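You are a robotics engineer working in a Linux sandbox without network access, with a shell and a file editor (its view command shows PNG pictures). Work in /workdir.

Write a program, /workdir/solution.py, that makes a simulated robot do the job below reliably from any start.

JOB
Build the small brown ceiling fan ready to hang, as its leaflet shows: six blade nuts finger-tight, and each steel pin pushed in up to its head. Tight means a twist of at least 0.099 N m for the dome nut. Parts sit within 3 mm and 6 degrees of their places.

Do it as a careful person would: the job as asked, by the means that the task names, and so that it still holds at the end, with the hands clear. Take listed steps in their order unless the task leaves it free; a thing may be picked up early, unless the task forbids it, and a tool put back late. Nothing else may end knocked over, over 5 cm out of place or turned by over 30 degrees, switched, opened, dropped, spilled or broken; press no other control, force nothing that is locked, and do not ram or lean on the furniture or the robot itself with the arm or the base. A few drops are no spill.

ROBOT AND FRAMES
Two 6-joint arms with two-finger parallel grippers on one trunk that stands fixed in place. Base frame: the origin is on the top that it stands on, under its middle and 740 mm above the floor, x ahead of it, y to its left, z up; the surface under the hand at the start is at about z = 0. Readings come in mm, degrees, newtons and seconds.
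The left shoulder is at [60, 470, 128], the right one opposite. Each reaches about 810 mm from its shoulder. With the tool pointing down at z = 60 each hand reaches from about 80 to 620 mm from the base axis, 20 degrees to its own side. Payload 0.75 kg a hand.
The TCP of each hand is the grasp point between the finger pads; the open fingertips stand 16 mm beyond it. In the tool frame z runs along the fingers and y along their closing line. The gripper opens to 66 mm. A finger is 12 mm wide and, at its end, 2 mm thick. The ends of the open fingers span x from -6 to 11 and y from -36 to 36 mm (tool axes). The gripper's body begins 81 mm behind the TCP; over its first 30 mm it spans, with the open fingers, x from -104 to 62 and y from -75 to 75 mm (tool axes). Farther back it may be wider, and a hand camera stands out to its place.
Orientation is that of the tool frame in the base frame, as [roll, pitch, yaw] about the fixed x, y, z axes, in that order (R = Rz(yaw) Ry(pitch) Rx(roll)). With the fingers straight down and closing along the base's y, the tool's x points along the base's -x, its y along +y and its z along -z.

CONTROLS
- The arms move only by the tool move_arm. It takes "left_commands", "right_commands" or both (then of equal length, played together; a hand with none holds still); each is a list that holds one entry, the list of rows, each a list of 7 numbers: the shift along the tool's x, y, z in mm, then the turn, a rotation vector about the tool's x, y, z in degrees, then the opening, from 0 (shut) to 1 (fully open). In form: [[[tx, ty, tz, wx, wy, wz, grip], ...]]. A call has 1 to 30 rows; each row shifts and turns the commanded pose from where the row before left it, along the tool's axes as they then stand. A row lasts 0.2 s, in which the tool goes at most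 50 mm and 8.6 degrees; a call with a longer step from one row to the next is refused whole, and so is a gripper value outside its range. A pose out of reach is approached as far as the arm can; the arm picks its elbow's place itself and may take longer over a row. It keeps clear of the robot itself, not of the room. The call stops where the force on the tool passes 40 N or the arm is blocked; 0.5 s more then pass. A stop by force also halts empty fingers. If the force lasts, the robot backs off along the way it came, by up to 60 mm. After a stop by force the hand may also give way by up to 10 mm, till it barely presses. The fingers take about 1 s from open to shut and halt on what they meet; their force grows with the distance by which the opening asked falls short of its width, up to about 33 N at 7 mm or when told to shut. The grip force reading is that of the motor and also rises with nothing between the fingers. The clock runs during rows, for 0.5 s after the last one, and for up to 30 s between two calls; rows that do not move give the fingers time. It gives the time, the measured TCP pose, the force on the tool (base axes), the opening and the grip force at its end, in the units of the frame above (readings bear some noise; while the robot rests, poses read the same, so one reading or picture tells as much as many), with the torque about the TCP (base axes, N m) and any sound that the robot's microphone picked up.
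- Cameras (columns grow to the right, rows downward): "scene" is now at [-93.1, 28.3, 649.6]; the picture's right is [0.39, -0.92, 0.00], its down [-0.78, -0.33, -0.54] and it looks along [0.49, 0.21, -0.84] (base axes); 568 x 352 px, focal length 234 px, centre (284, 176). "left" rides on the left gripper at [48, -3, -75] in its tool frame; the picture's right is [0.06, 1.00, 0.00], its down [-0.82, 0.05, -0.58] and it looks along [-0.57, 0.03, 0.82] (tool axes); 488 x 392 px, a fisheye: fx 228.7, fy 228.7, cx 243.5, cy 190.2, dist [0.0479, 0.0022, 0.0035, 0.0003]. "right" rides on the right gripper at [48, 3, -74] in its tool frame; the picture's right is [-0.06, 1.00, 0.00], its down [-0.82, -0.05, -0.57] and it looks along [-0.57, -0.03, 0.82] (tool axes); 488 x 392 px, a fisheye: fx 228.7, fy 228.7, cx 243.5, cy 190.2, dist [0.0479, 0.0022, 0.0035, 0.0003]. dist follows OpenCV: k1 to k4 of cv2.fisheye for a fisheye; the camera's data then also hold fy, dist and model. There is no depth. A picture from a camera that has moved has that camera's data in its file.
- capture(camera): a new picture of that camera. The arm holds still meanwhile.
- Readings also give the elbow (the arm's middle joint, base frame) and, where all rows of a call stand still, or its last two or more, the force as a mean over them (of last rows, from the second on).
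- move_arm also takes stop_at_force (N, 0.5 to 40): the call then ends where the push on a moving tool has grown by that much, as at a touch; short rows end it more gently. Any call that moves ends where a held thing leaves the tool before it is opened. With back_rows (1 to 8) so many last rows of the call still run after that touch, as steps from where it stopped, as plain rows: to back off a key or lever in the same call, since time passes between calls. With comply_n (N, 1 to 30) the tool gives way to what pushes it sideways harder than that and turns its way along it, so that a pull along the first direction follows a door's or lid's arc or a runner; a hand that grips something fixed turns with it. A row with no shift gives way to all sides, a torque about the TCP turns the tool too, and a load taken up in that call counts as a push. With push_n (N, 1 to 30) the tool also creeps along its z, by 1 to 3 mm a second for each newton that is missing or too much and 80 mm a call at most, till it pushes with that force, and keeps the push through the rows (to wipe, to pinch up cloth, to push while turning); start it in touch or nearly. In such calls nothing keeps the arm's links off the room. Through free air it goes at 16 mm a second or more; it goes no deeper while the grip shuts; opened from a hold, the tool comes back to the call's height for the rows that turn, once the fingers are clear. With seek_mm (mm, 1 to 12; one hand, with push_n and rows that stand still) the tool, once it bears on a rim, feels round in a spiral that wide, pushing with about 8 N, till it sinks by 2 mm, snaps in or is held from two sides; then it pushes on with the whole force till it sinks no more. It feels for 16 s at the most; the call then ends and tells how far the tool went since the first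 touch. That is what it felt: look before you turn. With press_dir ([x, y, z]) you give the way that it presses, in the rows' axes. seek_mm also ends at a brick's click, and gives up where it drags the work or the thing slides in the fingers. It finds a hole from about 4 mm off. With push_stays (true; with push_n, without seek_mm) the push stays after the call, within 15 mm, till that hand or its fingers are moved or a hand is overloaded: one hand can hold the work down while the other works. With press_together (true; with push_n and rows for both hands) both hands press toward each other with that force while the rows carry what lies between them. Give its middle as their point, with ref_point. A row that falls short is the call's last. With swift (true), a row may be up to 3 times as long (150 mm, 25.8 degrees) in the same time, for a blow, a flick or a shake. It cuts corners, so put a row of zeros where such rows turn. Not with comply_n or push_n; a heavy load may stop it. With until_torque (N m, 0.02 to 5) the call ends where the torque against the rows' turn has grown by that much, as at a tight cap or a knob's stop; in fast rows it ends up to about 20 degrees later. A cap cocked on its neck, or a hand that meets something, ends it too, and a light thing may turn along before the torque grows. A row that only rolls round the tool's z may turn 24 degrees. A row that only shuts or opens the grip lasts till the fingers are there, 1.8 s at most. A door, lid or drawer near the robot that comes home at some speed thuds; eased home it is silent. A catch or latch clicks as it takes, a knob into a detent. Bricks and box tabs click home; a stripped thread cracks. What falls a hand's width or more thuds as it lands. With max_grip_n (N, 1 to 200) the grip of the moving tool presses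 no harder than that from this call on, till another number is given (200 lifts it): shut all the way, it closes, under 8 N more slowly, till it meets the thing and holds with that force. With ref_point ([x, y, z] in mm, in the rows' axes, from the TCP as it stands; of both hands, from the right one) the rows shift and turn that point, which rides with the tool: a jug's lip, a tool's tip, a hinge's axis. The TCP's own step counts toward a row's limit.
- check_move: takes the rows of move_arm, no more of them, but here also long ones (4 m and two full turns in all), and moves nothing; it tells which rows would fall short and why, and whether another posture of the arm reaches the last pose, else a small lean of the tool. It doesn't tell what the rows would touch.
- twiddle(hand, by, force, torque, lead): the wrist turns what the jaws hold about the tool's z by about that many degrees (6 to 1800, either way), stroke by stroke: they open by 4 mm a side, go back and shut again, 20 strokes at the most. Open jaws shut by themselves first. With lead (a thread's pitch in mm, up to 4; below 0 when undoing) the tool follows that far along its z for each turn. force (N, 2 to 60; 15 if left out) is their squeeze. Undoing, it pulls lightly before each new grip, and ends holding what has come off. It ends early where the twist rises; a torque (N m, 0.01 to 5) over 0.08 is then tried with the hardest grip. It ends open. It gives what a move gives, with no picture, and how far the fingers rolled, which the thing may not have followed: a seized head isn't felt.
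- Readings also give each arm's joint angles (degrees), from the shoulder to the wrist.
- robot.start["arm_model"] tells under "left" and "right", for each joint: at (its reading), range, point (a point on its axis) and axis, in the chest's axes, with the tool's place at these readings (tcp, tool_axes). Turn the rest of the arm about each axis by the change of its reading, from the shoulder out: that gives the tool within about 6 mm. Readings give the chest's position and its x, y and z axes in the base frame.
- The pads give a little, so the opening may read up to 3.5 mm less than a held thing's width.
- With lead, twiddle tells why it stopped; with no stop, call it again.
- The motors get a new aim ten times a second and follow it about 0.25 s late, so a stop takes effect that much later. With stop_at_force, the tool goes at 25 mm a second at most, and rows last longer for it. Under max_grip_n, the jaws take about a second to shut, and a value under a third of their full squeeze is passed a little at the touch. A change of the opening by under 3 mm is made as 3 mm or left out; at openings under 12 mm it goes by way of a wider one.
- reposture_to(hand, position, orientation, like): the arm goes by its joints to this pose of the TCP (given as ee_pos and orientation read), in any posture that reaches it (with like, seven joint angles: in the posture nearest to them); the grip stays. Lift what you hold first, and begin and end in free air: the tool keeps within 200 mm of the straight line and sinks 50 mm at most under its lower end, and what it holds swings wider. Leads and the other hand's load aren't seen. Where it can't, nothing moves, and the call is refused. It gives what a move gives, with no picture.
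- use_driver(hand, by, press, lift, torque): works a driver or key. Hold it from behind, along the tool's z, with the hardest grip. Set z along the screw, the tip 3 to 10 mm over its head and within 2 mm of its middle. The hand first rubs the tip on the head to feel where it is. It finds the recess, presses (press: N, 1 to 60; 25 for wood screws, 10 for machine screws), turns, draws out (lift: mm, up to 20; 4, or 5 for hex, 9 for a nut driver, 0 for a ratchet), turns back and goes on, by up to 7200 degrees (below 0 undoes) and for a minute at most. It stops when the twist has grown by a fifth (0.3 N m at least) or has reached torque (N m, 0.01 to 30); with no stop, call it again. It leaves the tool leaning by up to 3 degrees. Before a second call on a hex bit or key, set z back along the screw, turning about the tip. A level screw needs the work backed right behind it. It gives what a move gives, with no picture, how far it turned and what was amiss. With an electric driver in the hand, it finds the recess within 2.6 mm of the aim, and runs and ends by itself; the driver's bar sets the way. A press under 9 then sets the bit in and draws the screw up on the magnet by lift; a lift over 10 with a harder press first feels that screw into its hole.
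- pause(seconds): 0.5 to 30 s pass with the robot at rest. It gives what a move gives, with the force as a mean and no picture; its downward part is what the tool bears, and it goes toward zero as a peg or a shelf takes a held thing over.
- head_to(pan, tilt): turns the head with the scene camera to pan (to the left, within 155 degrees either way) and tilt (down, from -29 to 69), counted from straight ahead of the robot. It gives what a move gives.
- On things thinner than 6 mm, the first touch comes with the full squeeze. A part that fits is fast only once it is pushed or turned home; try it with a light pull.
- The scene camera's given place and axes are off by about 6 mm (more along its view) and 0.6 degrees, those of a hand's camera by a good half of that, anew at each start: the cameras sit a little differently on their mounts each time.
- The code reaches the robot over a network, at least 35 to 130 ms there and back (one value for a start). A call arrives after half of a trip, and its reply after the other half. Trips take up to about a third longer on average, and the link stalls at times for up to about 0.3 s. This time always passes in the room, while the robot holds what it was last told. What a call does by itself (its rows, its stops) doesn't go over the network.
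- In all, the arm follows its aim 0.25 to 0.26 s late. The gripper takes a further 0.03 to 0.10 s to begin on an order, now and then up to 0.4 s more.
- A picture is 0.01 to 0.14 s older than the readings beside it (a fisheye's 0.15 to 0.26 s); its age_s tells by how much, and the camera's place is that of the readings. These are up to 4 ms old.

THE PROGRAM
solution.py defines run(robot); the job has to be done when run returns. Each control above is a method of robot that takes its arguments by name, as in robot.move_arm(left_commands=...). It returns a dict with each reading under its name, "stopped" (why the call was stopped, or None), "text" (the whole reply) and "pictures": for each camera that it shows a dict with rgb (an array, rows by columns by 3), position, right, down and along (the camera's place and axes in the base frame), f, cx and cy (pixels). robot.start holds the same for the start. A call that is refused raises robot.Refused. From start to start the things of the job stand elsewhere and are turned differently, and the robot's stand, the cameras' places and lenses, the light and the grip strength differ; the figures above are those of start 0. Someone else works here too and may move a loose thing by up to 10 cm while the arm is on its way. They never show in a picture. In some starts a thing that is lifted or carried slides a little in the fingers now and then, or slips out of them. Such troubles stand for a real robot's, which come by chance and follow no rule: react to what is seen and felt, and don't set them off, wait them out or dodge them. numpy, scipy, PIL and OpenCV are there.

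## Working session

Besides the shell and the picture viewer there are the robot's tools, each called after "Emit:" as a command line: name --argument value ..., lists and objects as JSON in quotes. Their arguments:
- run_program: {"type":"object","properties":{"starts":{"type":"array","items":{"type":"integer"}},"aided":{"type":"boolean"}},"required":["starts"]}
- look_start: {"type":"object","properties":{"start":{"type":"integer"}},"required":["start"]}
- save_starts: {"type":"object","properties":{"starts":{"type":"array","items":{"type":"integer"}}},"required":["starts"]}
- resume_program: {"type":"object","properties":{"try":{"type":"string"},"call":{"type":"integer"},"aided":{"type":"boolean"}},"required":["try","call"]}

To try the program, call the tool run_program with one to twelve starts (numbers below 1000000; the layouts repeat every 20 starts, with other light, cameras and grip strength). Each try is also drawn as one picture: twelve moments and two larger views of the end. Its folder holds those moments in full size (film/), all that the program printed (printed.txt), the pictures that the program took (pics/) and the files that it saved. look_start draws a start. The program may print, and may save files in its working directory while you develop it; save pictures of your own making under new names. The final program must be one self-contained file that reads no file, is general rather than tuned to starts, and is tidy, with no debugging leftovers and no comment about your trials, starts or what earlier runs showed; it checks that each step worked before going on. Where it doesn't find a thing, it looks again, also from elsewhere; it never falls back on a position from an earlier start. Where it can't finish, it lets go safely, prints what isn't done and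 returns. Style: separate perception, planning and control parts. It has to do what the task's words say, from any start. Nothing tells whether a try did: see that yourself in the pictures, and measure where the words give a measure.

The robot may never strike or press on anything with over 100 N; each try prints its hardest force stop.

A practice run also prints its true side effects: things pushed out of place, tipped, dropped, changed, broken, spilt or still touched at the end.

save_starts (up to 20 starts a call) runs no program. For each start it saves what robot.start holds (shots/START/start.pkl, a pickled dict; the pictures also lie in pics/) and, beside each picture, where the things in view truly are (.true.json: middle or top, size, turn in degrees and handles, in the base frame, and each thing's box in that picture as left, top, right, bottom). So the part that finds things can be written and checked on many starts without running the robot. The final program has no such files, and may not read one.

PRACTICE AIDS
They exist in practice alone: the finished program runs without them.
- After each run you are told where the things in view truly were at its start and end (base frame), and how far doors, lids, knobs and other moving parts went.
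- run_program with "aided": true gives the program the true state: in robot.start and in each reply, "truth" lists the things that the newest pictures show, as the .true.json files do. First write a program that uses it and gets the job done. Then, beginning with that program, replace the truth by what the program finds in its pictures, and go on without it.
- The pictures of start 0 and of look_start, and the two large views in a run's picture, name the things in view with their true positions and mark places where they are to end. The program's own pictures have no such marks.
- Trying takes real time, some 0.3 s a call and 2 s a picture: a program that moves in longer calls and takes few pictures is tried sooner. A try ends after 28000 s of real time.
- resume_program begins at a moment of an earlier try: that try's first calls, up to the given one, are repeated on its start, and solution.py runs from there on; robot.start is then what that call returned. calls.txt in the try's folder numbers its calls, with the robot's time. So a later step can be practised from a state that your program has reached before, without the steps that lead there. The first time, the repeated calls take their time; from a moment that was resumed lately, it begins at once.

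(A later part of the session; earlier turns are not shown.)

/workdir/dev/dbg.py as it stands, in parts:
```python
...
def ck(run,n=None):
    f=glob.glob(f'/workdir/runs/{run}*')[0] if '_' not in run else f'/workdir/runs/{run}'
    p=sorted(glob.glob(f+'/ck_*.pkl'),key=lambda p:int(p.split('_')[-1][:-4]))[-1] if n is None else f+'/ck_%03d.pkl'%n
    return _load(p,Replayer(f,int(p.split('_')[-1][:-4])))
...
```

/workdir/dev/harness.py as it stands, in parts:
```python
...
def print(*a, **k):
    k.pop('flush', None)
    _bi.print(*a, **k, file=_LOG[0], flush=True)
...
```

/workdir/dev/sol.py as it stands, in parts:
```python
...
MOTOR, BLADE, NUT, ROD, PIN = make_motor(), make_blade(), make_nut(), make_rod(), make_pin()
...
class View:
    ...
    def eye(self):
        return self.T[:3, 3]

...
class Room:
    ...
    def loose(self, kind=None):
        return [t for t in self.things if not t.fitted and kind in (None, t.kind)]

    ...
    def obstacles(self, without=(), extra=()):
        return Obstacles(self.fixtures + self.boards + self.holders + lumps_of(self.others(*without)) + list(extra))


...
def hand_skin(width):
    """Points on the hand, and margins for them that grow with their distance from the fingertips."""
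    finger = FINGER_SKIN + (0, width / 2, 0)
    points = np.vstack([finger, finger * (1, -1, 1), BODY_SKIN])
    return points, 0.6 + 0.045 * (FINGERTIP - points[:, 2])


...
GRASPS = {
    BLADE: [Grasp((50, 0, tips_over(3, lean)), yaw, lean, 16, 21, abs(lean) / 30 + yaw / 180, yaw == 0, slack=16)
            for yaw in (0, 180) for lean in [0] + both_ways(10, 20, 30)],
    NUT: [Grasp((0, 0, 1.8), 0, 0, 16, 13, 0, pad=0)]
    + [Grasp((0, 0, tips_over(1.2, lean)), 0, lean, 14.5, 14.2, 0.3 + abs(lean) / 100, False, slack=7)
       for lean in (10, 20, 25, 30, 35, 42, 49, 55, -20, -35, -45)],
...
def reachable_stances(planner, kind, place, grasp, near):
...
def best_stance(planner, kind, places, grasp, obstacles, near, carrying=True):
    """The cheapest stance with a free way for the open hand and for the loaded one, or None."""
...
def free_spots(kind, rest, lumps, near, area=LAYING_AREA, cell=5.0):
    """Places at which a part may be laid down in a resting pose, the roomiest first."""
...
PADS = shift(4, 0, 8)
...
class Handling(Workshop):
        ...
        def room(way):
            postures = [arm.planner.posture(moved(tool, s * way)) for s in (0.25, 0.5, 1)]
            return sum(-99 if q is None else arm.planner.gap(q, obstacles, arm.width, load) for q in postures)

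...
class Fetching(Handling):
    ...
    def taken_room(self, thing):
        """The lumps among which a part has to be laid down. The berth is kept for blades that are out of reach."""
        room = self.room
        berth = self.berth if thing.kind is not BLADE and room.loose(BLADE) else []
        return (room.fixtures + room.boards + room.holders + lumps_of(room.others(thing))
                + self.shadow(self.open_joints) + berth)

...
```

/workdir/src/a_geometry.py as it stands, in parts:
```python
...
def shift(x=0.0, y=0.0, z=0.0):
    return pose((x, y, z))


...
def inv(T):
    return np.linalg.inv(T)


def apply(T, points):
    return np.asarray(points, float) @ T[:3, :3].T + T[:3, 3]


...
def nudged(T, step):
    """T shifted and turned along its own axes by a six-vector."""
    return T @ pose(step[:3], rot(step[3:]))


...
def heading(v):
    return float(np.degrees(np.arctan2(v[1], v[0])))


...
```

```bash
cd /workdir; export OPENBLAS_NUM_THREADS=1; cat > /tmp/t3.py <<'E'
exec(open('/workdir/dev/dbg.py').read())
job=ck('035_start74',354); room=job.room; arm=job.left
b=min(room.loose(BLADE),key=lambda t:np.linalg.norm(t.middle-(367,-115,8))); b.T=shift(130,-90,50)
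for g in GRASPS[BLADE][:3]:
  for piv in (10,22,34):
    a=copy.copy(g); a.T=inv(nudged(PADS,np.array([3,0,10,0,piv,0.]))@inv(PADS)@inv(g.T))
    spots=list(itertools.islice(free_spots(BLADE,np.eye(4),job.taken_room(b),b.T[:3,3]),60)); obs=room.obstacles([b])
    pts,m=hand_skin(a.opening)
    _bi.print(g.T[:3,2],a.T[:3,2],'table',round((apply(a.T,pts)[:,2]-m).min(),1),len(spots),sum(bool(list(reachable_stances(arm.planner,BLADE,s,a,arm.q))) for s in spots),sum(bool(best_stance(arm.planner,BLADE,[s],a,obs,arm.q)) for s in spots))
_bi.print([(*s.T[:2,3].astype(int).tolist(),int(heading(s.T[:3,0]))) for s in spots])
E
timeout 60 python /tmp/t3.py
```

```text
[ 0.  0. -1.] [ 0.17  0.   -0.98] table 11.9 10 9 9
[ 0.  0. -1.] [ 0.37  0.   -0.93] table 11.2 10 9 7
[ 0.  0. -1.] [ 0.56  0.   -0.83] table 10.5 10 9 1
[ 0.17  0.   -0.98] [ 0.34  0.   -0.94] table 12.1 10 9 9
[ 0.17  0.   -0.98] [ 0.53  0.   -0.85] table 11.4 10 9 2
[ 0.17  0.   -0.98] [ 0.69  0.   -0.72] table 10.7 10 7 0
[-0.17  0.   -0.98] [-0.  0. -1.] table 13.2 10 10 10
[-0.17  0.   -0.98] [ 0.21  0.   -0.98] table 12.6 10 9 9
[-0.17  0.   -0.98] [ 0.41  0.   -0.91] table 11.9 10 9 5
[(130, -90, 0), (150, 0, -25), (120, -50, 0), (130, -90, 25), (120, -10, 0), (130, 30, -25), (150, 60, -50), (150, -130, 89), (150, 90, -89), (190, 90, -89)]
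```

Emit:
run_program --starts '[76,77,78,79,80,81,82,83]'

```text
start 76: the program ran to its end; ended at 1236 s after 733 calls; force stops 0; side effects: none; picture: runs/036_start76/film.png
truly, at the start (base frame, mm): short fan blade middle [317.0, -6.0, 8.0], turned 4.0 degrees; short fan blade middle [370.0, -112.0, 8.0], turned 0.0 degrees; short fan blade middle [357.0, -220.0, 8.0], turned -4.0 degrees; down rod middle [385.0, 490.0, 105.0], turned -90.0 degrees; steel pin middle [440.0, 410.0, 15.0], turned -177.0 degrees; bell canopy middle [173.0, 288.0, 33.0], turned -83.0 degrees; trim ring middle [300.0, 302.0, 6.0], turned -78.0 degrees; cup canopy middle [233.0, 448.0, 27.0], turned -102.0 degrees; shackle middle [369.0, 367.0, 31.0], turned -65.0 degrees; steel pin middle [480.0, 410.0, 15.0], turned -3.0 degrees; rubber reel middle [430.0, 335.0, 23.0], turned 0.0 degrees; steel pin middle [520.0, 410.0, 15.0], turned -177.0 degrees; dome nut middle [402.0, 227.0, 8.0], turned -70.0 degrees; dome nut middle [483.0, 311.0, 8.0], turned -55.0 degrees; dome nut middle [452.0, 258.0, 8.0], turned -111.0 degrees; dome nut middle [450.0, 129.0, 8.0], turned -64.0 degrees
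truly, at the end (base frame, mm): short fan blade middle [156.0, 152.0, 80.0], turned 179.0 degrees; short fan blade middle [420.0, -6.0, 67.0], turned -61.0 degrees; short fan blade middle [357.0, -220.0, 8.0], turned -4.0 degrees; down rod middle [385.0, 490.0, 105.0], turned -90.0 degrees; steel pin middle [440.0, 410.0, 15.0], turned -177.0 degrees; bell canopy middle [173.0, 288.0, 33.0], turned -83.0 degrees; trim ring middle [300.0, 302.0, 6.0], turned -78.0 degrees; cup canopy middle [233.0, 448.0, 27.0], turned -102.0 degrees; shackle middle [369.0, 367.0, 31.0], turned -65.0 degrees; steel pin middle [480.0, 410.0, 15.0], turned -3.0 degrees; rubber reel middle [430.0, 335.0, 23.0], turned 0.0 degrees; steel pin middle [520.0, 410.0, 15.0], turned -177.0 degrees; dome nut middle [480.0, 198.0, 8.0], turned 1.0 degrees; dome nut middle [265.0, 128.0, 86.0], turned 163.0 degrees; dome nut middle [265.0, 172.0, 86.0], turned -133.0 degrees; dome nut middle [450.0, 129.0, 8.0], turned -64.0 degrees
trouble: the nut has slid in the fingers
trouble: the nut has slid in the fingers
trouble: the nut has slid in the fingers
trouble: the nut has slid in the fingers
trouble: the nut has slid in the fingers
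trouble: the nut has slid in the fingers
trouble: the nut is not where it was
trouble: the nut is not where it was
trouble: the nut has slid in the fingers
trouble: the nut has slid in the fingers
Stopped, as the nut has slid in the fingers. Not done: blade, nut, nut, blade, nut, nut, rod, pin, bell canopy, trim ring, cup canopy, shackle, pin, reel, pin

start 77: the program ran to its end; ended at 2334 s after 1339 calls; force stops 0; side effects: none; picture: runs/036_start77/film.png
truly, at the start (base frame, mm): short fan blade middle [348.0, -1.0, 8.0], turned 2.0 degrees; short fan blade middle [366.0, -116.0, 8.0], turned -2.0 degrees; short fan blade middle [508.0, -224.0, 8.0], turned 0.0 degrees; down rod middle [385.0, 490.0, 105.0], turned -90.0 degrees; steel pin middle [440.0, 410.0, 15.0], turned -177.0 degrees; bell canopy middle [255.0, 313.0, 33.0], turned -88.0 degrees; trim ring middle [367.0, 243.0, 6.0], turned -56.0 degrees; cup canopy middle [240.0, 475.0, 27.0], turned -95.0 degrees; shackle middle [399.0, 381.0, 31.0], turned -67.0 degrees; steel pin middle [480.0, 410.0, 15.0], turned -3.0 degrees; rubber reel middle [430.0, 335.0, 23.0], turned 0.0 degrees; steel pin middle [520.0, 410.0, 15.0], turned -177.0 degrees; dome nut middle [459.0, 195.0, 8.0], turned -69.0 degrees; dome nut middle [504.0, 285.0, 8.0], turned -106.0 degrees; dome nut middle [417.0, 75.0, 8.0], turned -120.0 degrees; dome nut middle [486.0, 140.0, 8.0], turned -55.0 degrees
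truly, at the end (base frame, mm): short fan blade middle [157.0, 173.0, 80.0], turned 172.0 degrees; short fan blade middle [403.0, -13.0, 80.0], turned -68.0 degrees; short fan blade middle [441.0, 293.0, 80.0], turned 53.0 degrees; down rod middle [334.0, 151.0, 205.0], turned -98.0 degrees; bell canopy middle [334.0, 150.0, 131.0], turned -45.0 degrees; trim ring middle [334.0, 151.0, 170.0], turned 145.0 degrees; cup canopy middle [334.0, 151.0, 203.0], turned -86.0 degrees; shackle middle [334.0, 151.0, 303.0], turned -97.0 degrees; steel pin middle [334.0, 152.0, 285.0], turned -6.0 degrees; rubber reel middle [334.0, 151.0, 321.0], turned 172.0 degrees; steel pin middle [334.0, 151.0, 320.0], turned 173.0 degrees; dome nut middle [269.0, 181.0, 86.0], turned 165.0 degrees; dome nut middle [357.0, 219.0, 86.0], turned -114.0 degrees; dome nut middle [393.0, 193.0, 86.0], turned -60.0 degrees; dome nut middle [341.0, 79.0, 86.0], turned 43.0 degrees; dome nut middle [263.0, 137.0, 86.0], turned 161.0 degrees
truly, parts that move: light switch rocker turns from -7 (shut) to 7 (open) degrees: 7 at the start, 7 to 7 on the way, 7 at the end
trouble: the nut is not where it was
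trouble: the left arm was stopped: stopped in row 8 (left hand): the held thing left the tool; the commanded pose is now the measured one

start 78: the program ran to its end; ended at 2147 s after 1254 calls; force stops 0; side effects: none; picture: runs/036_start78/film.png
truly, at the start (base frame, mm): short fan blade middle [385.0, -2.0, 8.0], turned -2.0 degrees; short fan blade middle [361.0, -114.0, 8.0], turned -3.0 degrees; short fan blade middle [411.0, -256.0, 8.0], turned -8.0 degrees; down rod middle [385.0, 490.0, 105.0], turned -90.0 degrees; steel pin middle [440.0, 410.0, 15.0], turned -177.0 degrees; bell canopy middle [216.0, 316.0, 33.0], turned -58.0 degrees; trim ring middle [348.0, 346.0, 6.0], turned -90.0 degrees; cup canopy middle [267.0, 450.0, 27.0], turned -68.0 degrees; shackle middle [375.0, 427.0, 31.0], turned -98.0 degrees; steel pin middle [480.0, 410.0, 15.0], turned -3.0 degrees; rubber reel middle [430.0, 335.0, 23.0], turned 0.0 degrees; steel pin middle [520.0, 410.0, 15.0], turned -177.0 degrees; dome nut middle [458.0, 235.0, 8.0], turned -66.0 degrees; dome nut middle [408.0, 225.0, 8.0], turned -109.0 degrees; dome nut middle [436.0, 151.0, 8.0], turned -70.0 degrees; dome nut middle [448.0, 84.0, 8.0], turned -81.0 degrees
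truly, at the end (base frame, mm): short fan blade middle [157.0, 165.0, 80.0], turned 176.0 degrees; short fan blade middle [414.0, -6.0, 80.0], turned -64.0 degrees; short fan blade middle [434.0, 301.0, 80.0], turned 56.0 degrees; down rod middle [335.0, 153.0, 205.0], turned -93.0 degrees; bell canopy middle [336.0, 153.0, 131.0], turned 1.0 degrees; trim ring middle [335.0, 153.0, 170.0], turned -125.0 degrees; cup canopy middle [335.0, 153.0, 203.0], turned -144.0 degrees; shackle middle [335.0, 153.0, 303.0], turned -94.0 degrees; steel pin middle [335.0, 153.0, 285.0], turned 178.0 degrees; rubber reel middle [335.0, 153.0, 321.0], turned 176.0 degrees; steel pin middle [335.0, 153.0, 320.0], turned -3.0 degrees; dome nut middle [268.0, 180.0, 86.0], turned 163.0 degrees; dome nut middle [385.0, 102.0, 86.0], turned 58.0 degrees; dome nut middle [391.0, 198.0, 86.0], turned -179.0 degrees; dome nut middle [265.0, 135.0, 86.0], turned 26.0 degrees; dome nut middle [346.0, 82.0, 86.0], turned 167.0 degrees
trouble: the blade is not where it was
trouble: the nut has slid in the fingers
trouble: the nut has slid in the fingers
trouble: the nut has slid in the fingers

start 79: the program ran to its end; ended at 2699 s after 1669 calls; force stops 0; side effects: none; picture: runs/036_start79/film.png
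truly, at the start (base frame, mm): short fan blade middle [329.0, -5.0, 8.0], turned -4.0 degrees; short fan blade middle [345.0, -116.0, 8.0], turned 1.0 degrees; short fan blade middle [414.0, -262.0, 8.0], turned -14.0 degrees; down rod middle [385.0, 490.0, 105.0], turned -90.0 degrees; steel pin middle [440.0, 410.0, 15.0], turned -177.0 degrees; bell canopy middle [199.0, 315.0, 33.0], turned -87.0 degrees; trim ring middle [317.0, 312.0, 6.0], turned -109.0 degrees; cup canopy middle [227.0, 457.0, 27.0], turned -61.0 degrees; shackle middle [357.0, 431.0, 31.0], turned -93.0 degrees; steel pin middle [480.0, 410.0, 15.0], turned -3.0 degrees; rubber reel middle [430.0, 335.0, 23.0], turned 0.0 degrees; steel pin middle [520.0, 410.0, 15.0], turned -177.0 degrees; dome nut middle [459.0, 211.0, 8.0], turned -85.0 degrees; dome nut middle [405.0, 370.0, 8.0], turned -62.0 degrees; dome nut middle [460.0, 290.0, 8.0], turned -93.0 degrees; dome nut middle [434.0, 68.0, 8.0], turned -62.0 degrees
truly, at the end (base frame, mm): short fan blade middle [154.0, 144.0, 80.0], turned -178.0 degrees; short fan blade middle [428.0, 1.0, 80.0], turned -58.0 degrees; short fan blade middle [415.0, 309.0, 80.0], turned 62.0 degrees; down rod middle [333.0, 151.0, 205.0], turned -89.0 degrees; bell canopy middle [333.0, 151.0, 131.0], turned -25.0 degrees; trim ring middle [333.0, 151.0, 170.0], turned -140.0 degrees; cup canopy middle [333.0, 151.0, 203.0], turned -42.0 degrees; shackle middle [333.0, 151.0, 303.0], turned 92.0 degrees; steel pin middle [333.0, 151.0, 285.0], turned -177.0 degrees; rubber reel middle [333.0, 151.0, 321.0], turned -178.0 degrees; steel pin middle [332.0, 151.0, 320.0], turned -178.0 degrees; dome nut middle [388.0, 106.0, 86.0], turned 116.0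 degrees; dome nut middle [351.0, 82.0, 86.0], turned -13.0 degrees; dome nut middle [384.0, 202.0, 86.0], turned 61.0 degrees; dome nut middle [263.0, 170.0, 86.0], turned 30.0 degrees; dome nut middle [344.0, 222.0, 86.0], turned -116.0 degrees
trouble: the nut has slid in the fingers
trouble: the nut has slid in the fingers
trouble: the nut has slid in the fingers
trouble: the nut has slid in the fingers
trouble: the left arm was stopped: out of reach
trouble: the nut does not become tight
trouble: the nut has slid in the fingers
trouble: the nut has slid in the fingers
trouble: the nut has slid in the fingers
trouble: the nut has slid in the fingers

start 80: the program ran to its end; ended at 1843 s after 1070 calls; force stops 1, the hardest at 40 N; side effects: none; picture: runs/036_start80/film.png
truly, at the start (base frame, mm): short fan blade middle [310.0, -4.0, 8.0], turned -1.0 degrees; short fan blade middle [344.0, -115.0, 8.0], turned 2.0 degrees; short fan blade middle [482.0, -231.0, 8.0], turned -1.0 degrees; down rod middle [385.0, 490.0, 105.0], turned -90.0 degrees; steel pin middle [440.0, 410.0, 15.0], turned -177.0 degrees; bell canopy middle [220.0, 323.0, 33.0], turned -90.0 degrees; trim ring middle [355.0, 342.0, 6.0], turned -76.0 degrees; cup canopy middle [261.0, 456.0, 27.0], turned -79.0 degrees; shackle middle [380.0, 401.0, 31.0], turned -59.0 degrees; steel pin middle [480.0, 410.0, 15.0], turned -3.0 degrees; rubber reel middle [430.0, 335.0, 23.0], turned 0.0 degrees; steel pin middle [520.0, 410.0, 15.0], turned -177.0 degrees; dome nut middle [468.0, 296.0, 8.0], turned -92.0 degrees; dome nut middle [474.0, 196.0, 8.0], turned -126.0 degrees; dome nut middle [407.0, 90.0, 8.0], turned -67.0 degrees; red lead middle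 [295.0, -522.0, 3.0]
truly, at the end (base frame, mm): short fan blade middle [165.0, 192.0, 80.0], turned 166.0 degrees; short fan blade middle [390.0, -20.0, 80.0], turned -74.0 degrees; short fan blade middle [458.0, 283.0, 80.0], turned 48.0 degrees; down rod middle [385.0, 490.0, 105.0], turned -90.0 degrees; steel pin middle [440.0, 410.0, 15.0], turned -177.0 degrees; bell canopy middle [220.0, 323.0, 33.0], turned -90.0 degrees; trim ring middle [355.0, 342.0, 6.0], turned -76.0 degrees; cup canopy middle [261.0, 456.0, 27.0], turned -79.0 degrees; shackle middle [380.0, 401.0, 31.0], turned -59.0 degrees; steel pin middle [480.0, 410.0, 15.0], turned -3.0 degrees; rubber reel middle [214.0, 40.0, 10.0], turned -136.0 degrees; steel pin middle [520.0, 410.0, 15.0], turned -177.0 degrees; dome nut middle [402.0, 185.0, 87.0], turned -68.0 degrees; dome nut middle [380.0, 92.0, 87.0], turned 44.0 degrees; dome nut middle [277.0, 188.0, 86.0], turned 155.0 degrees; dome nut middle [267.0, 144.0, 86.0], turned 89.0 degrees
trouble: the nut has slid in the fingers
trouble: the right arm was stopped: stopped in row 5 (right hand): the held thing left the tool; the commanded pose is now the measured one
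trouble: the nut has slid in the fingers
trouble: the left arm was stopped: stopped in row 3 (left hand): the force on the tool passed its limit at 40 N (the readings are from after the stop); the commanded pose is now the measured one
trouble: the nut is not where it was
trouble: the nut has slid in the fingers
trouble: the nut has slid in the fingers
trouble: the nut has slid in the fingers
trouble: the nut has slid in the fingers
trouble: the nut has slid in the fingers
trouble: the nut has slid in the fingers
trouble: the nut has slid in the fingers
trouble: the nut has slid in the fingers
Stopped, as the nut has slid in the fingers. Not done: blade, nut, nut, rod, pin, bell canopy, trim ring, cup canopy, shackle, pin, reel, pin

start 81: the program ran to its end; ended at 2192 s after 1168 calls; force stops 0; side effects: none; picture: runs/036_start81/film.png
truly, at the start (base frame, mm): short fan blade middle [360.0, -13.0, 8.0], turned 1.0 degrees; short fan blade middle [338.0, -114.0, 8.0], turned 1.0 degrees; short fan blade middle [296.0, -265.0, 8.0], turned 18.0 degrees; down rod middle [385.0, 490.0, 105.0], turned -90.0 degrees; steel pin middle [440.0, 410.0, 15.0], turned -177.0 degrees; bell canopy middle [238.0, 309.0, 33.0], turned -82.0 degrees; trim ring middle [333.0, 309.0, 6.0], turned -95.0 degrees; cup canopy middle [255.0, 439.0, 27.0], turned -62.0 degrees; shackle middle [395.0, 433.0, 31.0], turned -86.0 degrees; steel pin middle [480.0, 410.0, 15.0], turned -3.0 degrees; rubber reel middle [430.0, 335.0, 23.0], turned 0.0 degrees; steel pin middle [520.0, 410.0, 15.0], turned -177.0 degrees; dome nut middle [460.0, 275.0, 8.0], turned -62.0 degrees; dome nut middle [417.0, 200.0, 8.0], turned -54.0 degrees; dome nut middle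 [435.0, 166.0, 8.0], turned -117.0 degrees; dome nut middle [477.0, 240.0, 8.0], turned -77.0 degrees
truly, at the end (base frame, mm): short fan blade middle [157.0, 157.0, 80.0], turned 177.0 degrees; short fan blade middle [419.0, -7.0, 80.0], turned -62.0 degrees; short fan blade middle [430.0, 301.0, 80.0], turned 57.0 degrees; down rod middle [335.0, 150.0, 205.0], turned -92.0 degrees; steel pin middle [335.0, 150.0, 285.0], turned 179.0 degrees; bell canopy middle [335.0, 150.0, 131.0], turned -37.0 degrees; trim ring middle [335.0, 150.0, 170.0], turned -113.0 degrees; cup canopy middle [335.0, 150.0, 203.0], turned -61.0 degrees; shackle middle [335.0, 150.0, 303.0], turned -92.0 degrees; rubber reel middle [335.0, 150.0, 321.0], turned 178.0 degrees; steel pin middle [335.0, 151.0, 320.0], turned 178.0 degrees; dome nut middle [267.0, 175.0, 86.0], turned 164.0 degrees; dome nut middle [390.0, 197.0, 86.0], turned -119.0 degrees; dome nut middle [352.0, 220.0, 86.0], turned 125.0 degrees; dome nut middle [266.0, 130.0, 86.0], turned 164.0 degrees; dome nut middle [348.0, 80.0, 86.0], turned 167.0 degrees
trouble: the blade is not where it was
trouble: the left arm was stopped: stopped in row 9 (left hand): the held thing left the tool; the commanded pose is now the measured one
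trouble: the trim ring is not where it was

start 82: the program ran to its end; ended at 2741 s after 1649 calls; force stops 0; side effects: none; picture: runs/036_start82/film.png
truly, at the start (base frame, mm): short fan blade middle [315.0, -2.0, 8.0], turned 4.0 degrees; short fan blade middle [362.0, -120.0, 8.0], turned 2.0 degrees; short fan blade middle [323.0, -239.0, 8.0], turned 2.0 degrees; down rod middle [385.0, 490.0, 105.0], turned -90.0 degrees; steel pin middle [440.0, 410.0, 15.0], turned -177.0 degrees; bell canopy middle [165.0, 229.0, 33.0], turned -103.0 degrees; trim ring middle [318.0, 296.0, 6.0], turned -63.0 degrees; cup canopy middle [231.0, 444.0, 27.0], turned -58.0 degrees; shackle middle [392.0, 382.0, 31.0], turned -94.0 degrees; steel pin middle [480.0, 410.0, 15.0], turned -3.0 degrees; rubber reel middle [430.0, 335.0, 23.0], turned 0.0 degrees; steel pin middle [520.0, 410.0, 15.0], turned -177.0 degrees; dome nut middle [389.0, 240.0, 8.0], turned -114.0 degrees; dome nut middle [479.0, 292.0, 8.0], turned -71.0 degrees; dome nut middle [490.0, 226.0, 8.0], turned -114.0 degrees; dome nut middle [436.0, 219.0, 8.0], turned -107.0 degrees
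truly, at the end (base frame, mm): short fan blade middle [158.0, 145.0, 80.0], turned -178.0 degrees; short fan blade middle [427.0, -3.0, 80.0], turned -60.0 degrees; short fan blade middle [424.0, 305.0, 80.0], turned 60.0 degrees; down rod middle [336.0, 150.0, 205.0], turned -88.0 degrees; bell canopy middle [336.0, 149.0, 131.0], turned -39.0 degrees; trim ring middle [336.0, 150.0, 170.0], turned -31.0 degrees; cup canopy middle [336.0, 150.0, 203.0], turned -56.0 degrees; shackle middle [336.0, 150.0, 303.0], turned 90.0 degrees; steel pin middle [336.0, 150.0, 285.0], turned 180.0 degrees; rubber reel middle [336.0, 150.0, 321.0], turned -179.0 degrees; steel pin middle [335.0, 150.0, 320.0], turned -180.0 degrees; dome nut middle [389.0, 199.0, 86.0], turned -115.0 degrees; dome nut middle [268.0, 127.0, 86.0], turned 167.0 degrees; dome nut middle [352.0, 80.0, 86.0], turned -133.0 degrees; dome nut middle [390.0, 103.0, 86.0], turned 117.0 degrees; dome nut middle [267.0, 171.0, 86.0], turned 109.0 degrees
trouble: the nut has slid in the fingers
trouble: the nut has slid in the fingers
trouble: the nut has slid in the fingers
trouble: the nut has slid in the fingers
trouble: the nut has slid in the fingers
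trouble: the nut has slid in the fingers
trouble: the nut has slid in the fingers
trouble: the nut has slid in the fingers
trouble: the nut has slid in the fingers
trouble: the nut has slid in the fingers
trouble: the nut has slid in the fingers

start 83: the program ran to its end; ended at 1884 s after 861 calls; force stops 0; side effects: none; picture: runs/036_start83/film.png
truly, at the start (base frame, mm): short fan blade middle [389.0, -6.0, 8.0], turned 4.0 degrees; short fan blade middle [370.0, -112.0, 8.0], turned 0.0 degrees; short fan blade middle [259.0, -248.0, 8.0], turned -19.0 degrees; down rod middle [385.0, 490.0, 105.0], turned -90.0 degrees; steel pin middle [440.0, 410.0, 15.0], turned -177.0 degrees; bell canopy middle [183.0, 267.0, 33.0], turned -96.0 degrees; trim ring middle [378.0, 256.0, 6.0], turned -91.0 degrees; cup canopy middle [297.0, 397.0, 27.0], turned -100.0 degrees; shackle middle [384.0, 418.0, 31.0], turned -75.0 degrees; steel pin middle [480.0, 410.0, 15.0], turned -3.0 degrees; rubber reel middle [430.0, 335.0, 23.0], turned 0.0 degrees; steel pin middle [520.0, 410.0, 15.0], turned -177.0 degrees; dome nut middle [388.0, 365.0, 8.0], turned -109.0 degrees; dome nut middle [499.0, 325.0, 8.0], turned -104.0 degrees; dome nut middle [501.0, 261.0, 8.0], turned -100.0 degrees; dome nut middle [451.0, 140.0, 8.0], turned -123.0 degrees
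truly, at the end (base frame, mm): short fan blade middle [155.0, 136.0, 80.0], turned -177.0 degrees; short fan blade middle [432.0, -1.0, 80.0], turned -57.0 degrees; short fan blade middle [411.0, 308.0, 80.0], turned 63.0 degrees; down rod middle [385.0, 490.0, 105.0], turned -90.0 degrees; steel pin middle [440.0, 410.0, 15.0], turned -177.0 degrees; bell canopy middle [183.0, 267.0, 33.0], turned -96.0 degrees; trim ring middle [153.0, -98.0, 6.0], turned -60.0 degrees; cup canopy middle [297.0, 397.0, 27.0], turned -100.0 degrees; shackle middle [290.0, 292.0, 31.0], turned 91.0 degrees; steel pin middle [480.0, 410.0, 15.0], turned -3.0 degrees; rubber reel middle [218.0, 452.0, 10.0], turned 58.0 degrees; steel pin middle [520.0, 410.0, 15.0], turned -177.0 degrees; dome nut middle [263.0, 165.0, 86.0], turned 53.0 degrees; dome nut middle [499.0, 325.0, 8.0], turned -104.0 degrees; dome nut middle [353.0, 78.0, 86.0], turned 159.0 degrees; dome nut middle [383.0, 199.0, 86.0], turned 129.0 degrees
trouble: the nut is not where it was
trouble: the nut is not where it was
trouble: the nut has slid in the fingers
trouble: no way to move the nut aside
trouble: no way to move the nut aside
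trouble: no way to move the nut aside
trouble: no way to move the nut aside
trouble: no way to move the nut aside
trouble: no way to move the nut aside
trouble: no way to move the nut aside
trouble: no way to move the nut aside
trouble: no way to move the nut aside
Stopped, as no way to move the nut aside. Not done: blade, nut, nut, rod, pin, bell canopy, trim ring, cup canopy, shackle, pin, reel, pin
```

```bash
cd /workdir; for d in runs/034_start* runs/035_start*; do echo $d $(grep -c "nut has slid" $d/log.txt); done; ls runs/036_start76; head -c 1500 runs/036_start76/calls.txt; echo; cat runs/036_start76/pics/003_left.json; ls runs/036_start76/pics | wc -l; diff -r /tmp/src_035 src
```

```text
runs/034_start60 3
runs/034_start61 4
runs/034_start62 0
runs/034_start63 1
runs/034_start64 0
runs/034_start65 0
runs/034_start66 0
runs/034_start67 0
runs/035_start68 0
runs/035_start69 0
runs/035_start70 0
runs/035_start71 4
runs/035_start72 3
runs/035_start73 2
runs/035_start74 1
runs/035_start75 0
calls.txt
film
film.png
pics
printed.txt
solution.py
1 1.9 s reposture_to
2 4.5 s move_arm
3 4.6 s capture
4 9.4 s move_arm
5 9.5 s capture
6 12.8 s move_arm
7 12.9 s capture
8 15.2 s move_arm
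9 15.3 s capture
10 19.5 s move_arm
11 19.6 s capture
12 23.1 s move_arm
13 23.2 s capture
14 25.8 s move_arm
15 25.9 s capture
16 28.6 s move_arm
17 28.7 s capture
18 31.3 s move_arm
19 31.4 s capture
20 34.0 s move_arm
21 34.1 s capture
22 36.3 s move_arm
23 36.4 s capture
24 37.6 s move_arm
25 40.0 s move_arm
26 41.4 s move_arm
27 41.5 s capture
28 44.0 s move_arm
29 45.3 s move_arm
30 45.4 s capture
31 47.0 s move_arm
32 47.1 s capture
33 48.7 s move_arm
34 48.8 s capture
35 51.0 s move_arm
36 51.1 s capture
37 53.7 s move_arm
38 53.8 s capture
39 57.3 s move_arm
40 59.5 s move_arm
41 61.0 s move_arm
42 61.1 s capture
43 64.6 s move_arm
44 71.0 s move_arm
45 71.0 s capture
46 93.6 s move_arm
47 97.0 s move_arm
48 98.4 s move_arm
49 98.5 s capture
50 100.2 s move_arm
51 101.8 s move_arm
52 103.2 s move_arm
53 104.3 s move_arm
54 106.9 s move_arm
55 107.0 s capture
56 108.6 s move_arm
57 114.6 s move_arm
58 115.9 s move_arm
59 116.0 s capture
60 118.5 s move_arm
61 119.8 s move_arm
62 121.0 s move_arm
63 122.6 s move_arm
64 122.7 s capture
65 125.1 s move_arm
66 125.2 s capture
67 126.1 s move_arm
68 127.0 s move_arm
69 129.6 s move_arm
70 129.7 s capture
71 131.5 s move_arm
72 134.7 s move_arm
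73 136.2 s move_arm
74 136.3 s capture
75 137.7 s move_arm
76 139.3 s move_arm
77 140.5 s move_arm
78 141.7 s move_arm
79 142.8 s move_arm
80 14
{"position": [281.9, 204.3, 374.0], "right": [0.598, 0.8015, -0.0012], "down": [0.659, -0.4907, 0.57], "along": [0.4563, -0.3416, -0.8216], "f": 228.7, "cx": 243.5, "cy": 190.2, "fy": 228.7, "dist": [0.0479, 0.0022, 0.0035, 0.0003], "model": "fisheye", "age_s": 0.204}284
diff -r /tmp/src_035/a_geometry.py src/a_geometry.py
1a2
> import copy
diff -r /tmp/src_035/b_parts.py src/b_parts.py
157c157
< # The further ways in which a part may lie after a fall
---
> # The further ways in which a part may lie after a fall: on the table, or with its origin on the motor
161c161,163
<     NUT: [(6.5, (90, 0), 360)], RING: [(18, (90, 0), 180)], CUP: [(13.9, (55, 0), 360)]}.items()}
---
>     NUT: [(6.5, (90, 0), 360)], RING: [(18, (90, 0), 180)], CUP: [(13.9, (55, 0), 360)],
>     BELL: [(51.6, (124.8, 0), 360), (43.3, (105.6, 0), 360)]}.items()}
> LEANS = {BLADE: [(shift(z=z) @ turn(y=droop), 360, []) for z, droop in ((90, 22.5), (72, 18))]}
diff -r /tmp/src_035/e_scene.py src/e_scene.py
147c147,148
<     for rest, period, holder in RESTS[kind] + FALLS.get(kind, []) * fallen:
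---
>     lying = RESTS[kind] + FALLS.get(kind, []) * fallen
>     for k, (rest, period, holder) in enumerate(lying + LEANS.get(kind, []) * fallen):
149c150,151
<             chosen = best_views(views, kind, T, blockers, 3)
---
>             borne = k < len(lying) or any(t.kind is MOTOR and distance(level(T), t.T) < 115 for t in known)
>             chosen = borne and best_views(views, kind, T, blockers, 3)
diff -r /tmp/src_035/g_grasps.py src/g_grasps.py
15,16c15,16
<     The tool has a yaw and a lean in the part's frame, and a spin about its own z. The point lies depth beyond its TCP
<     and pad along its x. A grasp that does not mount is good for moving the part on the table only.
---
>     The tool has a yaw and a lean in the part's frame, a cant about the part's x and a spin about its own z. The point
>     lies depth beyond its TCP and pad along its x. A grasp that does not mount only moves the part on the table.
19,21c19,21
<     def __init__(self, point, yaw, lean, depth, width, cost, mounts=True, pad=4.0, slack=12.0, spin=0.0):
<         self.point, self.T = point, pose(point, pointing(yaw, lean)) @ turn(z=spin) @ shift(-pad, 0, -depth)
<         self.width, self.opening, self.cost, self.mounts = width, width + slack, cost, mounts
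---
>     def __init__(self, point, yaw, lean, depth, width, cost, mounts=True, pad=4.0, slack=12.0, spin=0.0, cant=0.0):
>         self.T = pose(point) @ turn(x=cant) @ pose(R=pointing(yaw, lean)) @ turn(z=spin) @ shift(-pad, 0, -depth)
>         self.point, self.width, self.opening, self.cost, self.mounts = point, width, width + slack, cost, mounts
64a65,67
> GRASPS[BELL] += [Grasp((0, 0, 60.5), 0, lean, 9, 34, 1.0, False) for lean in (77, 81, -63)]
> GRASPS[BELL] += [Grasp((8 * np.sign(lean), side * 41, 10), 0, lean, 16, 4, 1.2, False, cant=15 * side)
>                  for side in (-1, 1) for lean in both_ways(110, 125, 140, 155)]
98c101,103
<         for rank, (way, back) in enumerate(ways[:1 if tool[2, 2] < -0.999 else 3]):
---
>         if place.way is None and not grasp.mounts and tilt_of(T) > 30:
>             ways.append((0.4 * up + APPROACH * unit(rear * (1, 1, 0)), rear))
>         for rank, (way, back) in enumerate(ways[:1] if tool[2, 2] < -0.999 else ways):
diff -r /tmp/src_035/j_handling.py src/j_handling.py
8a9
> MOST_SLIDE = {NUT: (2, 2, 3.5, 6, 6, 20), BLADE: (9, 4, 5, 6, 18, 6)}
81c82,83
<         hold, tool = arm.hold, arm.tool
---
>         """Follow the held part in the fingers, also where it has slid toward their tips and swung round."""
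>         hold, tool, kind = arm.hold, arm.tool, arm.hold.thing.kind
84,85c86,87
<         far = hold.C + spread([3, 0.3, 4, 0.5, 2.5 if hold.thing.kind is PIN else 7, 1], PADS, hold.T)
<         far[2, 2] += 10 ** 2 * (hold.thing.kind is ROD)
---
>         far = hold.C + spread([3, 0.3, 4, 0.5, 2.5 if kind is PIN else 7, 1], PADS, hold.T)
>         far[2, 2] += 10 ** 2 * (kind is ROD)
87,88c89,96
<         found = fit_near_or_far(hold.thing.kind.mesh, tool @ hold.T, near, far, view, blockers)
<         if found.support > 0.45 * hold.thing.kind.clarity:
---
>         found = fit_near_or_far(kind.mesh, tool @ hold.T, near, far, view, blockers)
>         if found.support < 0.68 * kind.clarity:
>             guesses = [(tool @ PADS @ shift(z=z) @ turn(y=angle) @ inv(PADS) @ hold.T, far)
>                        for z in (0, 8) for angle in range(-36, 37, 12)]
>             swung = fit(kind.mesh, guesses, [view], blockers, keep=3)
>             better = swung.score > found.score + 0.12 and swung.count > found.count / 2
>             found = swung if better and swung.support > 0.65 * kind.clarity else found
>         if found.support > 0.45 * kind.clarity:
157,158c165,172
<         thing = arm.hold.thing
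<         self.go_to(arm, moved(stance.tool, stance.way))
---
>         thing, obstacles = arm.hold.thing, self.room.obstacles([arm.hold.thing])
> 
>         def squared():
>             T = stance.T @ inv(arm.hold.T)
>             gap = arm.planner.least_gap([moved(T, stance.way), T], obstacles, arm.width)
>             return T if gap >= -1.5 else stance.tool
> 
>         self.go_to(arm, moved(squared(), stance.way))
160,166c174,178
<         tool = stance.T @ inv(arm.hold.T)
<         if arm.planner.least_gap([moved(tool, stance.way), tool], self.room.obstacles([thing]), arm.width) < -1.5:
<             tool = stance.tool
<         lowest = min(apply(tool, hand_skin(arm.width)[0])[:, 2].min() - 1.5, apply(tool, arm.hold.skin)[:, 2].min())
<         goal = moved(tool @ arm.hold.T, -lowest * EZ)
<         arm.line(moved(goal, 0.3 * stance.way) @ inv(arm.hold.T), 8, rest=0)
<         arm.line(moved(goal, 5 * EZ) @ inv(arm.hold.T), 4)
---
>         tool = squared()
>         hand, part = (apply(tool, skin)[:, 2].min() for skin in (hand_skin(arm.width)[0], arm.hold.skin))
>         goal = moved(tool @ arm.hold.T, -min(hand - 1.5, max(part, -12)) * EZ)
>         arm.line(moved(goal, 0.3 * stance.way) @ inv(arm.hold.T), 8, rest=0, touching=part < -12)
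>         arm.line(moved(goal, 5 * EZ) @ inv(arm.hold.T), 4, touching=part < -12)
182c194
<             cocked = joint.kind is NUT and (np.abs(hold.slid) > (2, 2, 3.5, 6, 6, 20)).any()
---
>             cocked = (np.abs(hold.slid) > MOST_SLIDE.get(joint.kind, np.inf)).any()
diff -r /tmp/src_035/k_job.py src/k_job.py
171,174c171,174
<         """Lay whatever a hand holds on a free spot."""
<         room, thing = self.room, arm.hold.thing
<         lumps, obstacles = self.taken_room(thing), room.obstacles([thing])
<         for rest in bare_rests(thing.kind):
---
>         """Lay whatever a hand holds on a free spot, best on one that suits the way it sits in the fingers now."""
>         room, thing, actual = self.room, arm.hold.thing, copy.copy(arm.hold.grasp)
>         lumps, obstacles, actual.T = self.taken_room(thing), room.obstacles([thing]), inv(arm.hold.T)
>         for rest, grasp in itertools.product(bare_rests(thing.kind), (actual, arm.hold.grasp)):
176c176
<                 stance = best_stance(arm.planner, thing.kind, [spot], arm.hold.grasp, obstacles, arm.q)
---
>                 stance = best_stance(arm.planner, thing.kind, [spot], grasp, obstacles, arm.q)
```

```bash
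cd /workdir; diff -r /tmp/src_035 src
```

```text
diff -r /tmp/src_035/a_geometry.py src/a_geometry.py
1a2
> import copy
diff -r /tmp/src_035/b_parts.py src/b_parts.py
157c157
< # The further ways in which a part may lie after a fall
---
> # The further ways in which a part may lie after a fall: on the table, or with its origin on the motor
161c161,163
<     NUT: [(6.5, (90, 0), 360)], RING: [(18, (90, 0), 180)], CUP: [(13.9, (55, 0), 360)]}.items()}
---
>     NUT: [(6.5, (90, 0), 360)], RING: [(18, (90, 0), 180)], CUP: [(13.9, (55, 0), 360)],
>     BELL: [(51.6, (124.8, 0), 360), (43.3, (105.6, 0), 360)]}.items()}
> LEANS = {BLADE: [(shift(z=z) @ turn(y=droop), 360, []) for z, droop in ((90, 22.5), (72, 18))]}
diff -r /tmp/src_035/e_scene.py src/e_scene.py
147c147,148
<     for rest, period, holder in RESTS[kind] + FALLS.get(kind, []) * fallen:
---
>     lying = RESTS[kind] + FALLS.get(kind, []) * fallen
>     for k, (rest, period, holder) in enumerate(lying + LEANS.get(kind, []) * fallen):
149c150,151
<             chosen = best_views(views, kind, T, blockers, 3)
---
>             borne = k < len(lying) or any(t.kind is MOTOR and distance(level(T), t.T) < 115 for t in known)
>             chosen = borne and best_views(views, kind, T, blockers, 3)
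diff -r /tmp/src_035/g_grasps.py src/g_grasps.py
15,16c15,16
<     The tool has a yaw and a lean in the part's frame, and a spin about its own z. The point lies depth beyond its TCP
<     and pad along its x. A grasp that does not mount is good for moving the part on the table only.
---
>     The tool has a yaw and a lean in the part's frame, a cant about the part's x and a spin about its own z. The point
>     lies depth beyond its TCP and pad along its x. A grasp that does not mount only moves the part on the table.
19,21c19,21
<     def __init__(self, point, yaw, lean, depth, width, cost, mounts=True, pad=4.0, slack=12.0, spin=0.0):
<         self.point, self.T = point, pose(point, pointing(yaw, lean)) @ turn(z=spin) @ shift(-pad, 0, -depth)
<         self.width, self.opening, self.cost, self.mounts = width, width + slack, cost, mounts
---
>     def __init__(self, point, yaw, lean, depth, width, cost, mounts=True, pad=4.0, slack=12.0, spin=0.0, cant=0.0):
>         self.T = pose(point) @ turn(x=cant) @ pose(R=pointing(yaw, lean)) @ turn(z=spin) @ shift(-pad, 0, -depth)
>         self.point, self.width, self.opening, self.cost, self.mounts = point, width, width + slack, cost, mounts
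64a65,67
> GRASPS[BELL] += [Grasp((0, 0, 60.5), 0, lean, 9, 34, 1.0, False) for lean in (77, 81, -63)]
> GRASPS[BELL] += [Grasp((8 * np.sign(lean), side * 41, 10), 0, lean, 16, 4, 1.2, False, cant=15 * side)
>                  for side in (-1, 1) for lean in both_ways(110, 125, 140, 155)]
98c101,103
<         for rank, (way, back) in enumerate(ways[:1 if tool[2, 2] < -0.999 else 3]):
---
>         if place.way is None and not grasp.mounts and tilt_of(T) > 30:
>             ways.append((0.4 * up + APPROACH * unit(rear * (1, 1, 0)), rear))
>         for rank, (way, back) in enumerate(ways[:1] if tool[2, 2] < -0.999 else ways):
diff -r /tmp/src_035/j_handling.py src/j_handling.py
8a9
> MOST_SLIDE = {NUT: (2, 2, 3.5, 6, 6, 20), BLADE: (9, 4, 5, 6, 18, 6)}
81c82,83
<         hold, tool = arm.hold, arm.tool
---
>         """Follow the held part in the fingers, also where it has slid toward their tips and swung round."""
>         hold, tool, kind = arm.hold, arm.tool, arm.hold.thing.kind
84,85c86,87
<         far = hold.C + spread([3, 0.3, 4, 0.5, 2.5 if hold.thing.kind is PIN else 7, 1], PADS, hold.T)
<         far[2, 2] += 10 ** 2 * (hold.thing.kind is ROD)
---
>         far = hold.C + spread([3, 0.3, 4, 0.5, 2.5 if kind is PIN else 7, 1], PADS, hold.T)
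>         far[2, 2] += 10 ** 2 * (kind is ROD)
87,88c89,96
<         found = fit_near_or_far(hold.thing.kind.mesh, tool @ hold.T, near, far, view, blockers)
<         if found.support > 0.45 * hold.thing.kind.clarity:
---
>         found = fit_near_or_far(kind.mesh, tool @ hold.T, near, far, view, blockers)
>         if found.support < 0.68 * kind.clarity:
>             guesses = [(tool @ PADS @ shift(z=z) @ turn(y=angle) @ inv(PADS) @ hold.T, far)
>                        for z in (0, 8) for angle in range(-36, 37, 12)]
>             swung = fit(kind.mesh, guesses, [view], blockers, keep=3)
>             better = swung.score > found.score + 0.12 and swung.count > found.count / 2
>             found = swung if better and swung.support > 0.65 * kind.clarity else found
>         if found.support > 0.45 * kind.clarity:
157,158c165,172
<         thing = arm.hold.thing
<         self.go_to(arm, moved(stance.tool, stance.way))
---
>         thing, obstacles = arm.hold.thing, self.room.obstacles([arm.hold.thing])
> 
>         def squared():
>             T = stance.T @ inv(arm.hold.T)
>             gap = arm.planner.least_gap([moved(T, stance.way), T], obstacles, arm.width)
>             return T if gap >= -1.5 else stance.tool
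> 
>         self.go_to(arm, moved(squared(), stance.way))
160,166c174,178
<         tool = stance.T @ inv(arm.hold.T)
<         if arm.planner.least_gap([moved(tool, stance.way), tool], self.room.obstacles([thing]), arm.width) < -1.5:
<             tool = stance.tool
<         lowest = min(apply(tool, hand_skin(arm.width)[0])[:, 2].min() - 1.5, apply(tool, arm.hold.skin)[:, 2].min())
<         goal = moved(tool @ arm.hold.T, -lowest * EZ)
<         arm.line(moved(goal, 0.3 * stance.way) @ inv(arm.hold.T), 8, rest=0)
<         arm.line(moved(goal, 5 * EZ) @ inv(arm.hold.T), 4)
---
>         tool = squared()
>         hand, part = (apply(tool, skin)[:, 2].min() for skin in (hand_skin(arm.width)[0], arm.hold.skin))
>         goal = moved(tool @ arm.hold.T, -min(hand - 1.5, max(part, -12)) * EZ)
>         arm.line(moved(goal, 0.3 * stance.way) @ inv(arm.hold.T), 8, rest=0, touching=part < -12)
>         arm.line(moved(goal, 5 * EZ) @ inv(arm.hold.T), 4, touching=part < -12)
182c194
<             cocked = joint.kind is NUT and (np.abs(hold.slid) > (2, 2, 3.5, 6, 6, 20)).any()
---
>             cocked = (np.abs(hold.slid) > MOST_SLIDE.get(joint.kind, np.inf)).any()
diff -r /tmp/src_035/k_job.py src/k_job.py
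171,174c171,174
<         """Lay whatever a hand holds on a free spot."""
<         room, thing = self.room, arm.hold.thing
<         lumps, obstacles = self.taken_room(thing), room.obstacles([thing])
<         for rest in bare_rests(thing.kind):
---
>         """Lay whatever a hand holds on a free spot, best on one that suits the way it sits in the fingers now."""
>         room, thing, actual = self.room, arm.hold.thing, copy.copy(arm.hold.grasp)
>         lumps, obstacles, actual.T = self.taken_room(thing), room.obstacles([thing]), inv(arm.hold.T)
>         for rest, grasp in itertools.product(bare_rests(thing.kind), (actual, arm.hold.grasp)):
176c176
<                 stance = best_stance(arm.planner, thing.kind, [spot], arm.hold.grasp, obstacles, arm.q)
---
>                 stance = best_stance(arm.planner, thing.kind, [spot], grasp, obstacles, arm.q)
```

```bash
cd /workdir; for s in 76 79 80 82 83; do echo == $s; cat runs/036_start$s/printed.txt | cut -c1-200 | head -40; done
```

```text
== 76
trouble: the nut has slid in the fingers
trouble: the nut has slid in the fingers
trouble: the nut has slid in the fingers
trouble: the nut has slid in the fingers
trouble: the nut has slid in the fingers
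trouble: the nut has slid in the fingers
trouble: the nut is not where it was
trouble: the nut is not where it was
trouble: the nut has slid in the fingers
trouble: the nut has slid in the fingers
Stopped, as the nut has slid in the fingers. Not done: blade, nut, nut, blade, nut, nut, rod, pin, bell canopy, trim ring, cup canopy, shackle, pin, reel, pin
== 79
trouble: the nut has slid in the fingers
trouble: the nut has slid in the fingers
trouble: the nut has slid in the fingers
trouble: the nut has slid in the fingers
trouble: the left arm was stopped: out of reach
trouble: the nut does not become tight
trouble: the nut has slid in the fingers
trouble: the nut has slid in the fingers
trouble: the nut has slid in the fingers
trouble: the nut has slid in the fingers
== 80
trouble: the nut has slid in the fingers
trouble: the right arm was stopped: stopped in row 5 (right hand): the held thing left the tool; the commanded pose is now the measured one
trouble: the nut has slid in the fingers
trouble: the left arm was stopped: stopped in row 3 (left hand): the force on the tool passed its limit at 40 N (the readings are from after the stop); the commanded pose is now the measured one
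trouble: the nut is not where it was
trouble: the nut has slid in the fingers
trouble: the nut has slid in the fingers
trouble: the nut has slid in the fingers
trouble: the nut has slid in the fingers
trouble: the nut has slid in the fingers
trouble: the nut has slid in the fingers
trouble: the nut has slid in the fingers
trouble: the nut has slid in the fingers
Stopped, as the nut has slid in the fingers. Not done: blade, nut, nut, rod, pin, bell canopy, trim ring, cup canopy, shackle, pin, reel, pin
== 82
trouble: the nut has slid in the fingers
trouble: the nut has slid in the fingers
trouble: the nut has slid in the fingers
trouble: the nut has slid in the fingers
trouble: the nut has slid in the fingers
trouble: the nut has slid in the fingers
trouble: the nut has slid in the fingers
trouble: the nut has slid in the fingers
trouble: the nut has slid in the fingers
trouble: the nut has slid in the fingers
trouble: the nut has slid in the fingers
== 83
trouble: the nut is not where it was
trouble: the nut is not where it was
trouble: the nut has slid in the fingers
trouble: no way to move the nut aside
trouble: no way to move the nut aside
trouble: no way to move the nut aside
trouble: no way to move the nut aside
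trouble: no way to move the nut aside
trouble: no way to move the nut aside
trouble: no way to move the nut aside
trouble: no way to move the nut aside
trouble: no way to move the nut aside
Stopped, as no way to move the nut aside. Not done: blade, nut, nut, rod, pin, bell canopy, trim ring, cup canopy, shackle, pin, reel, pin
```

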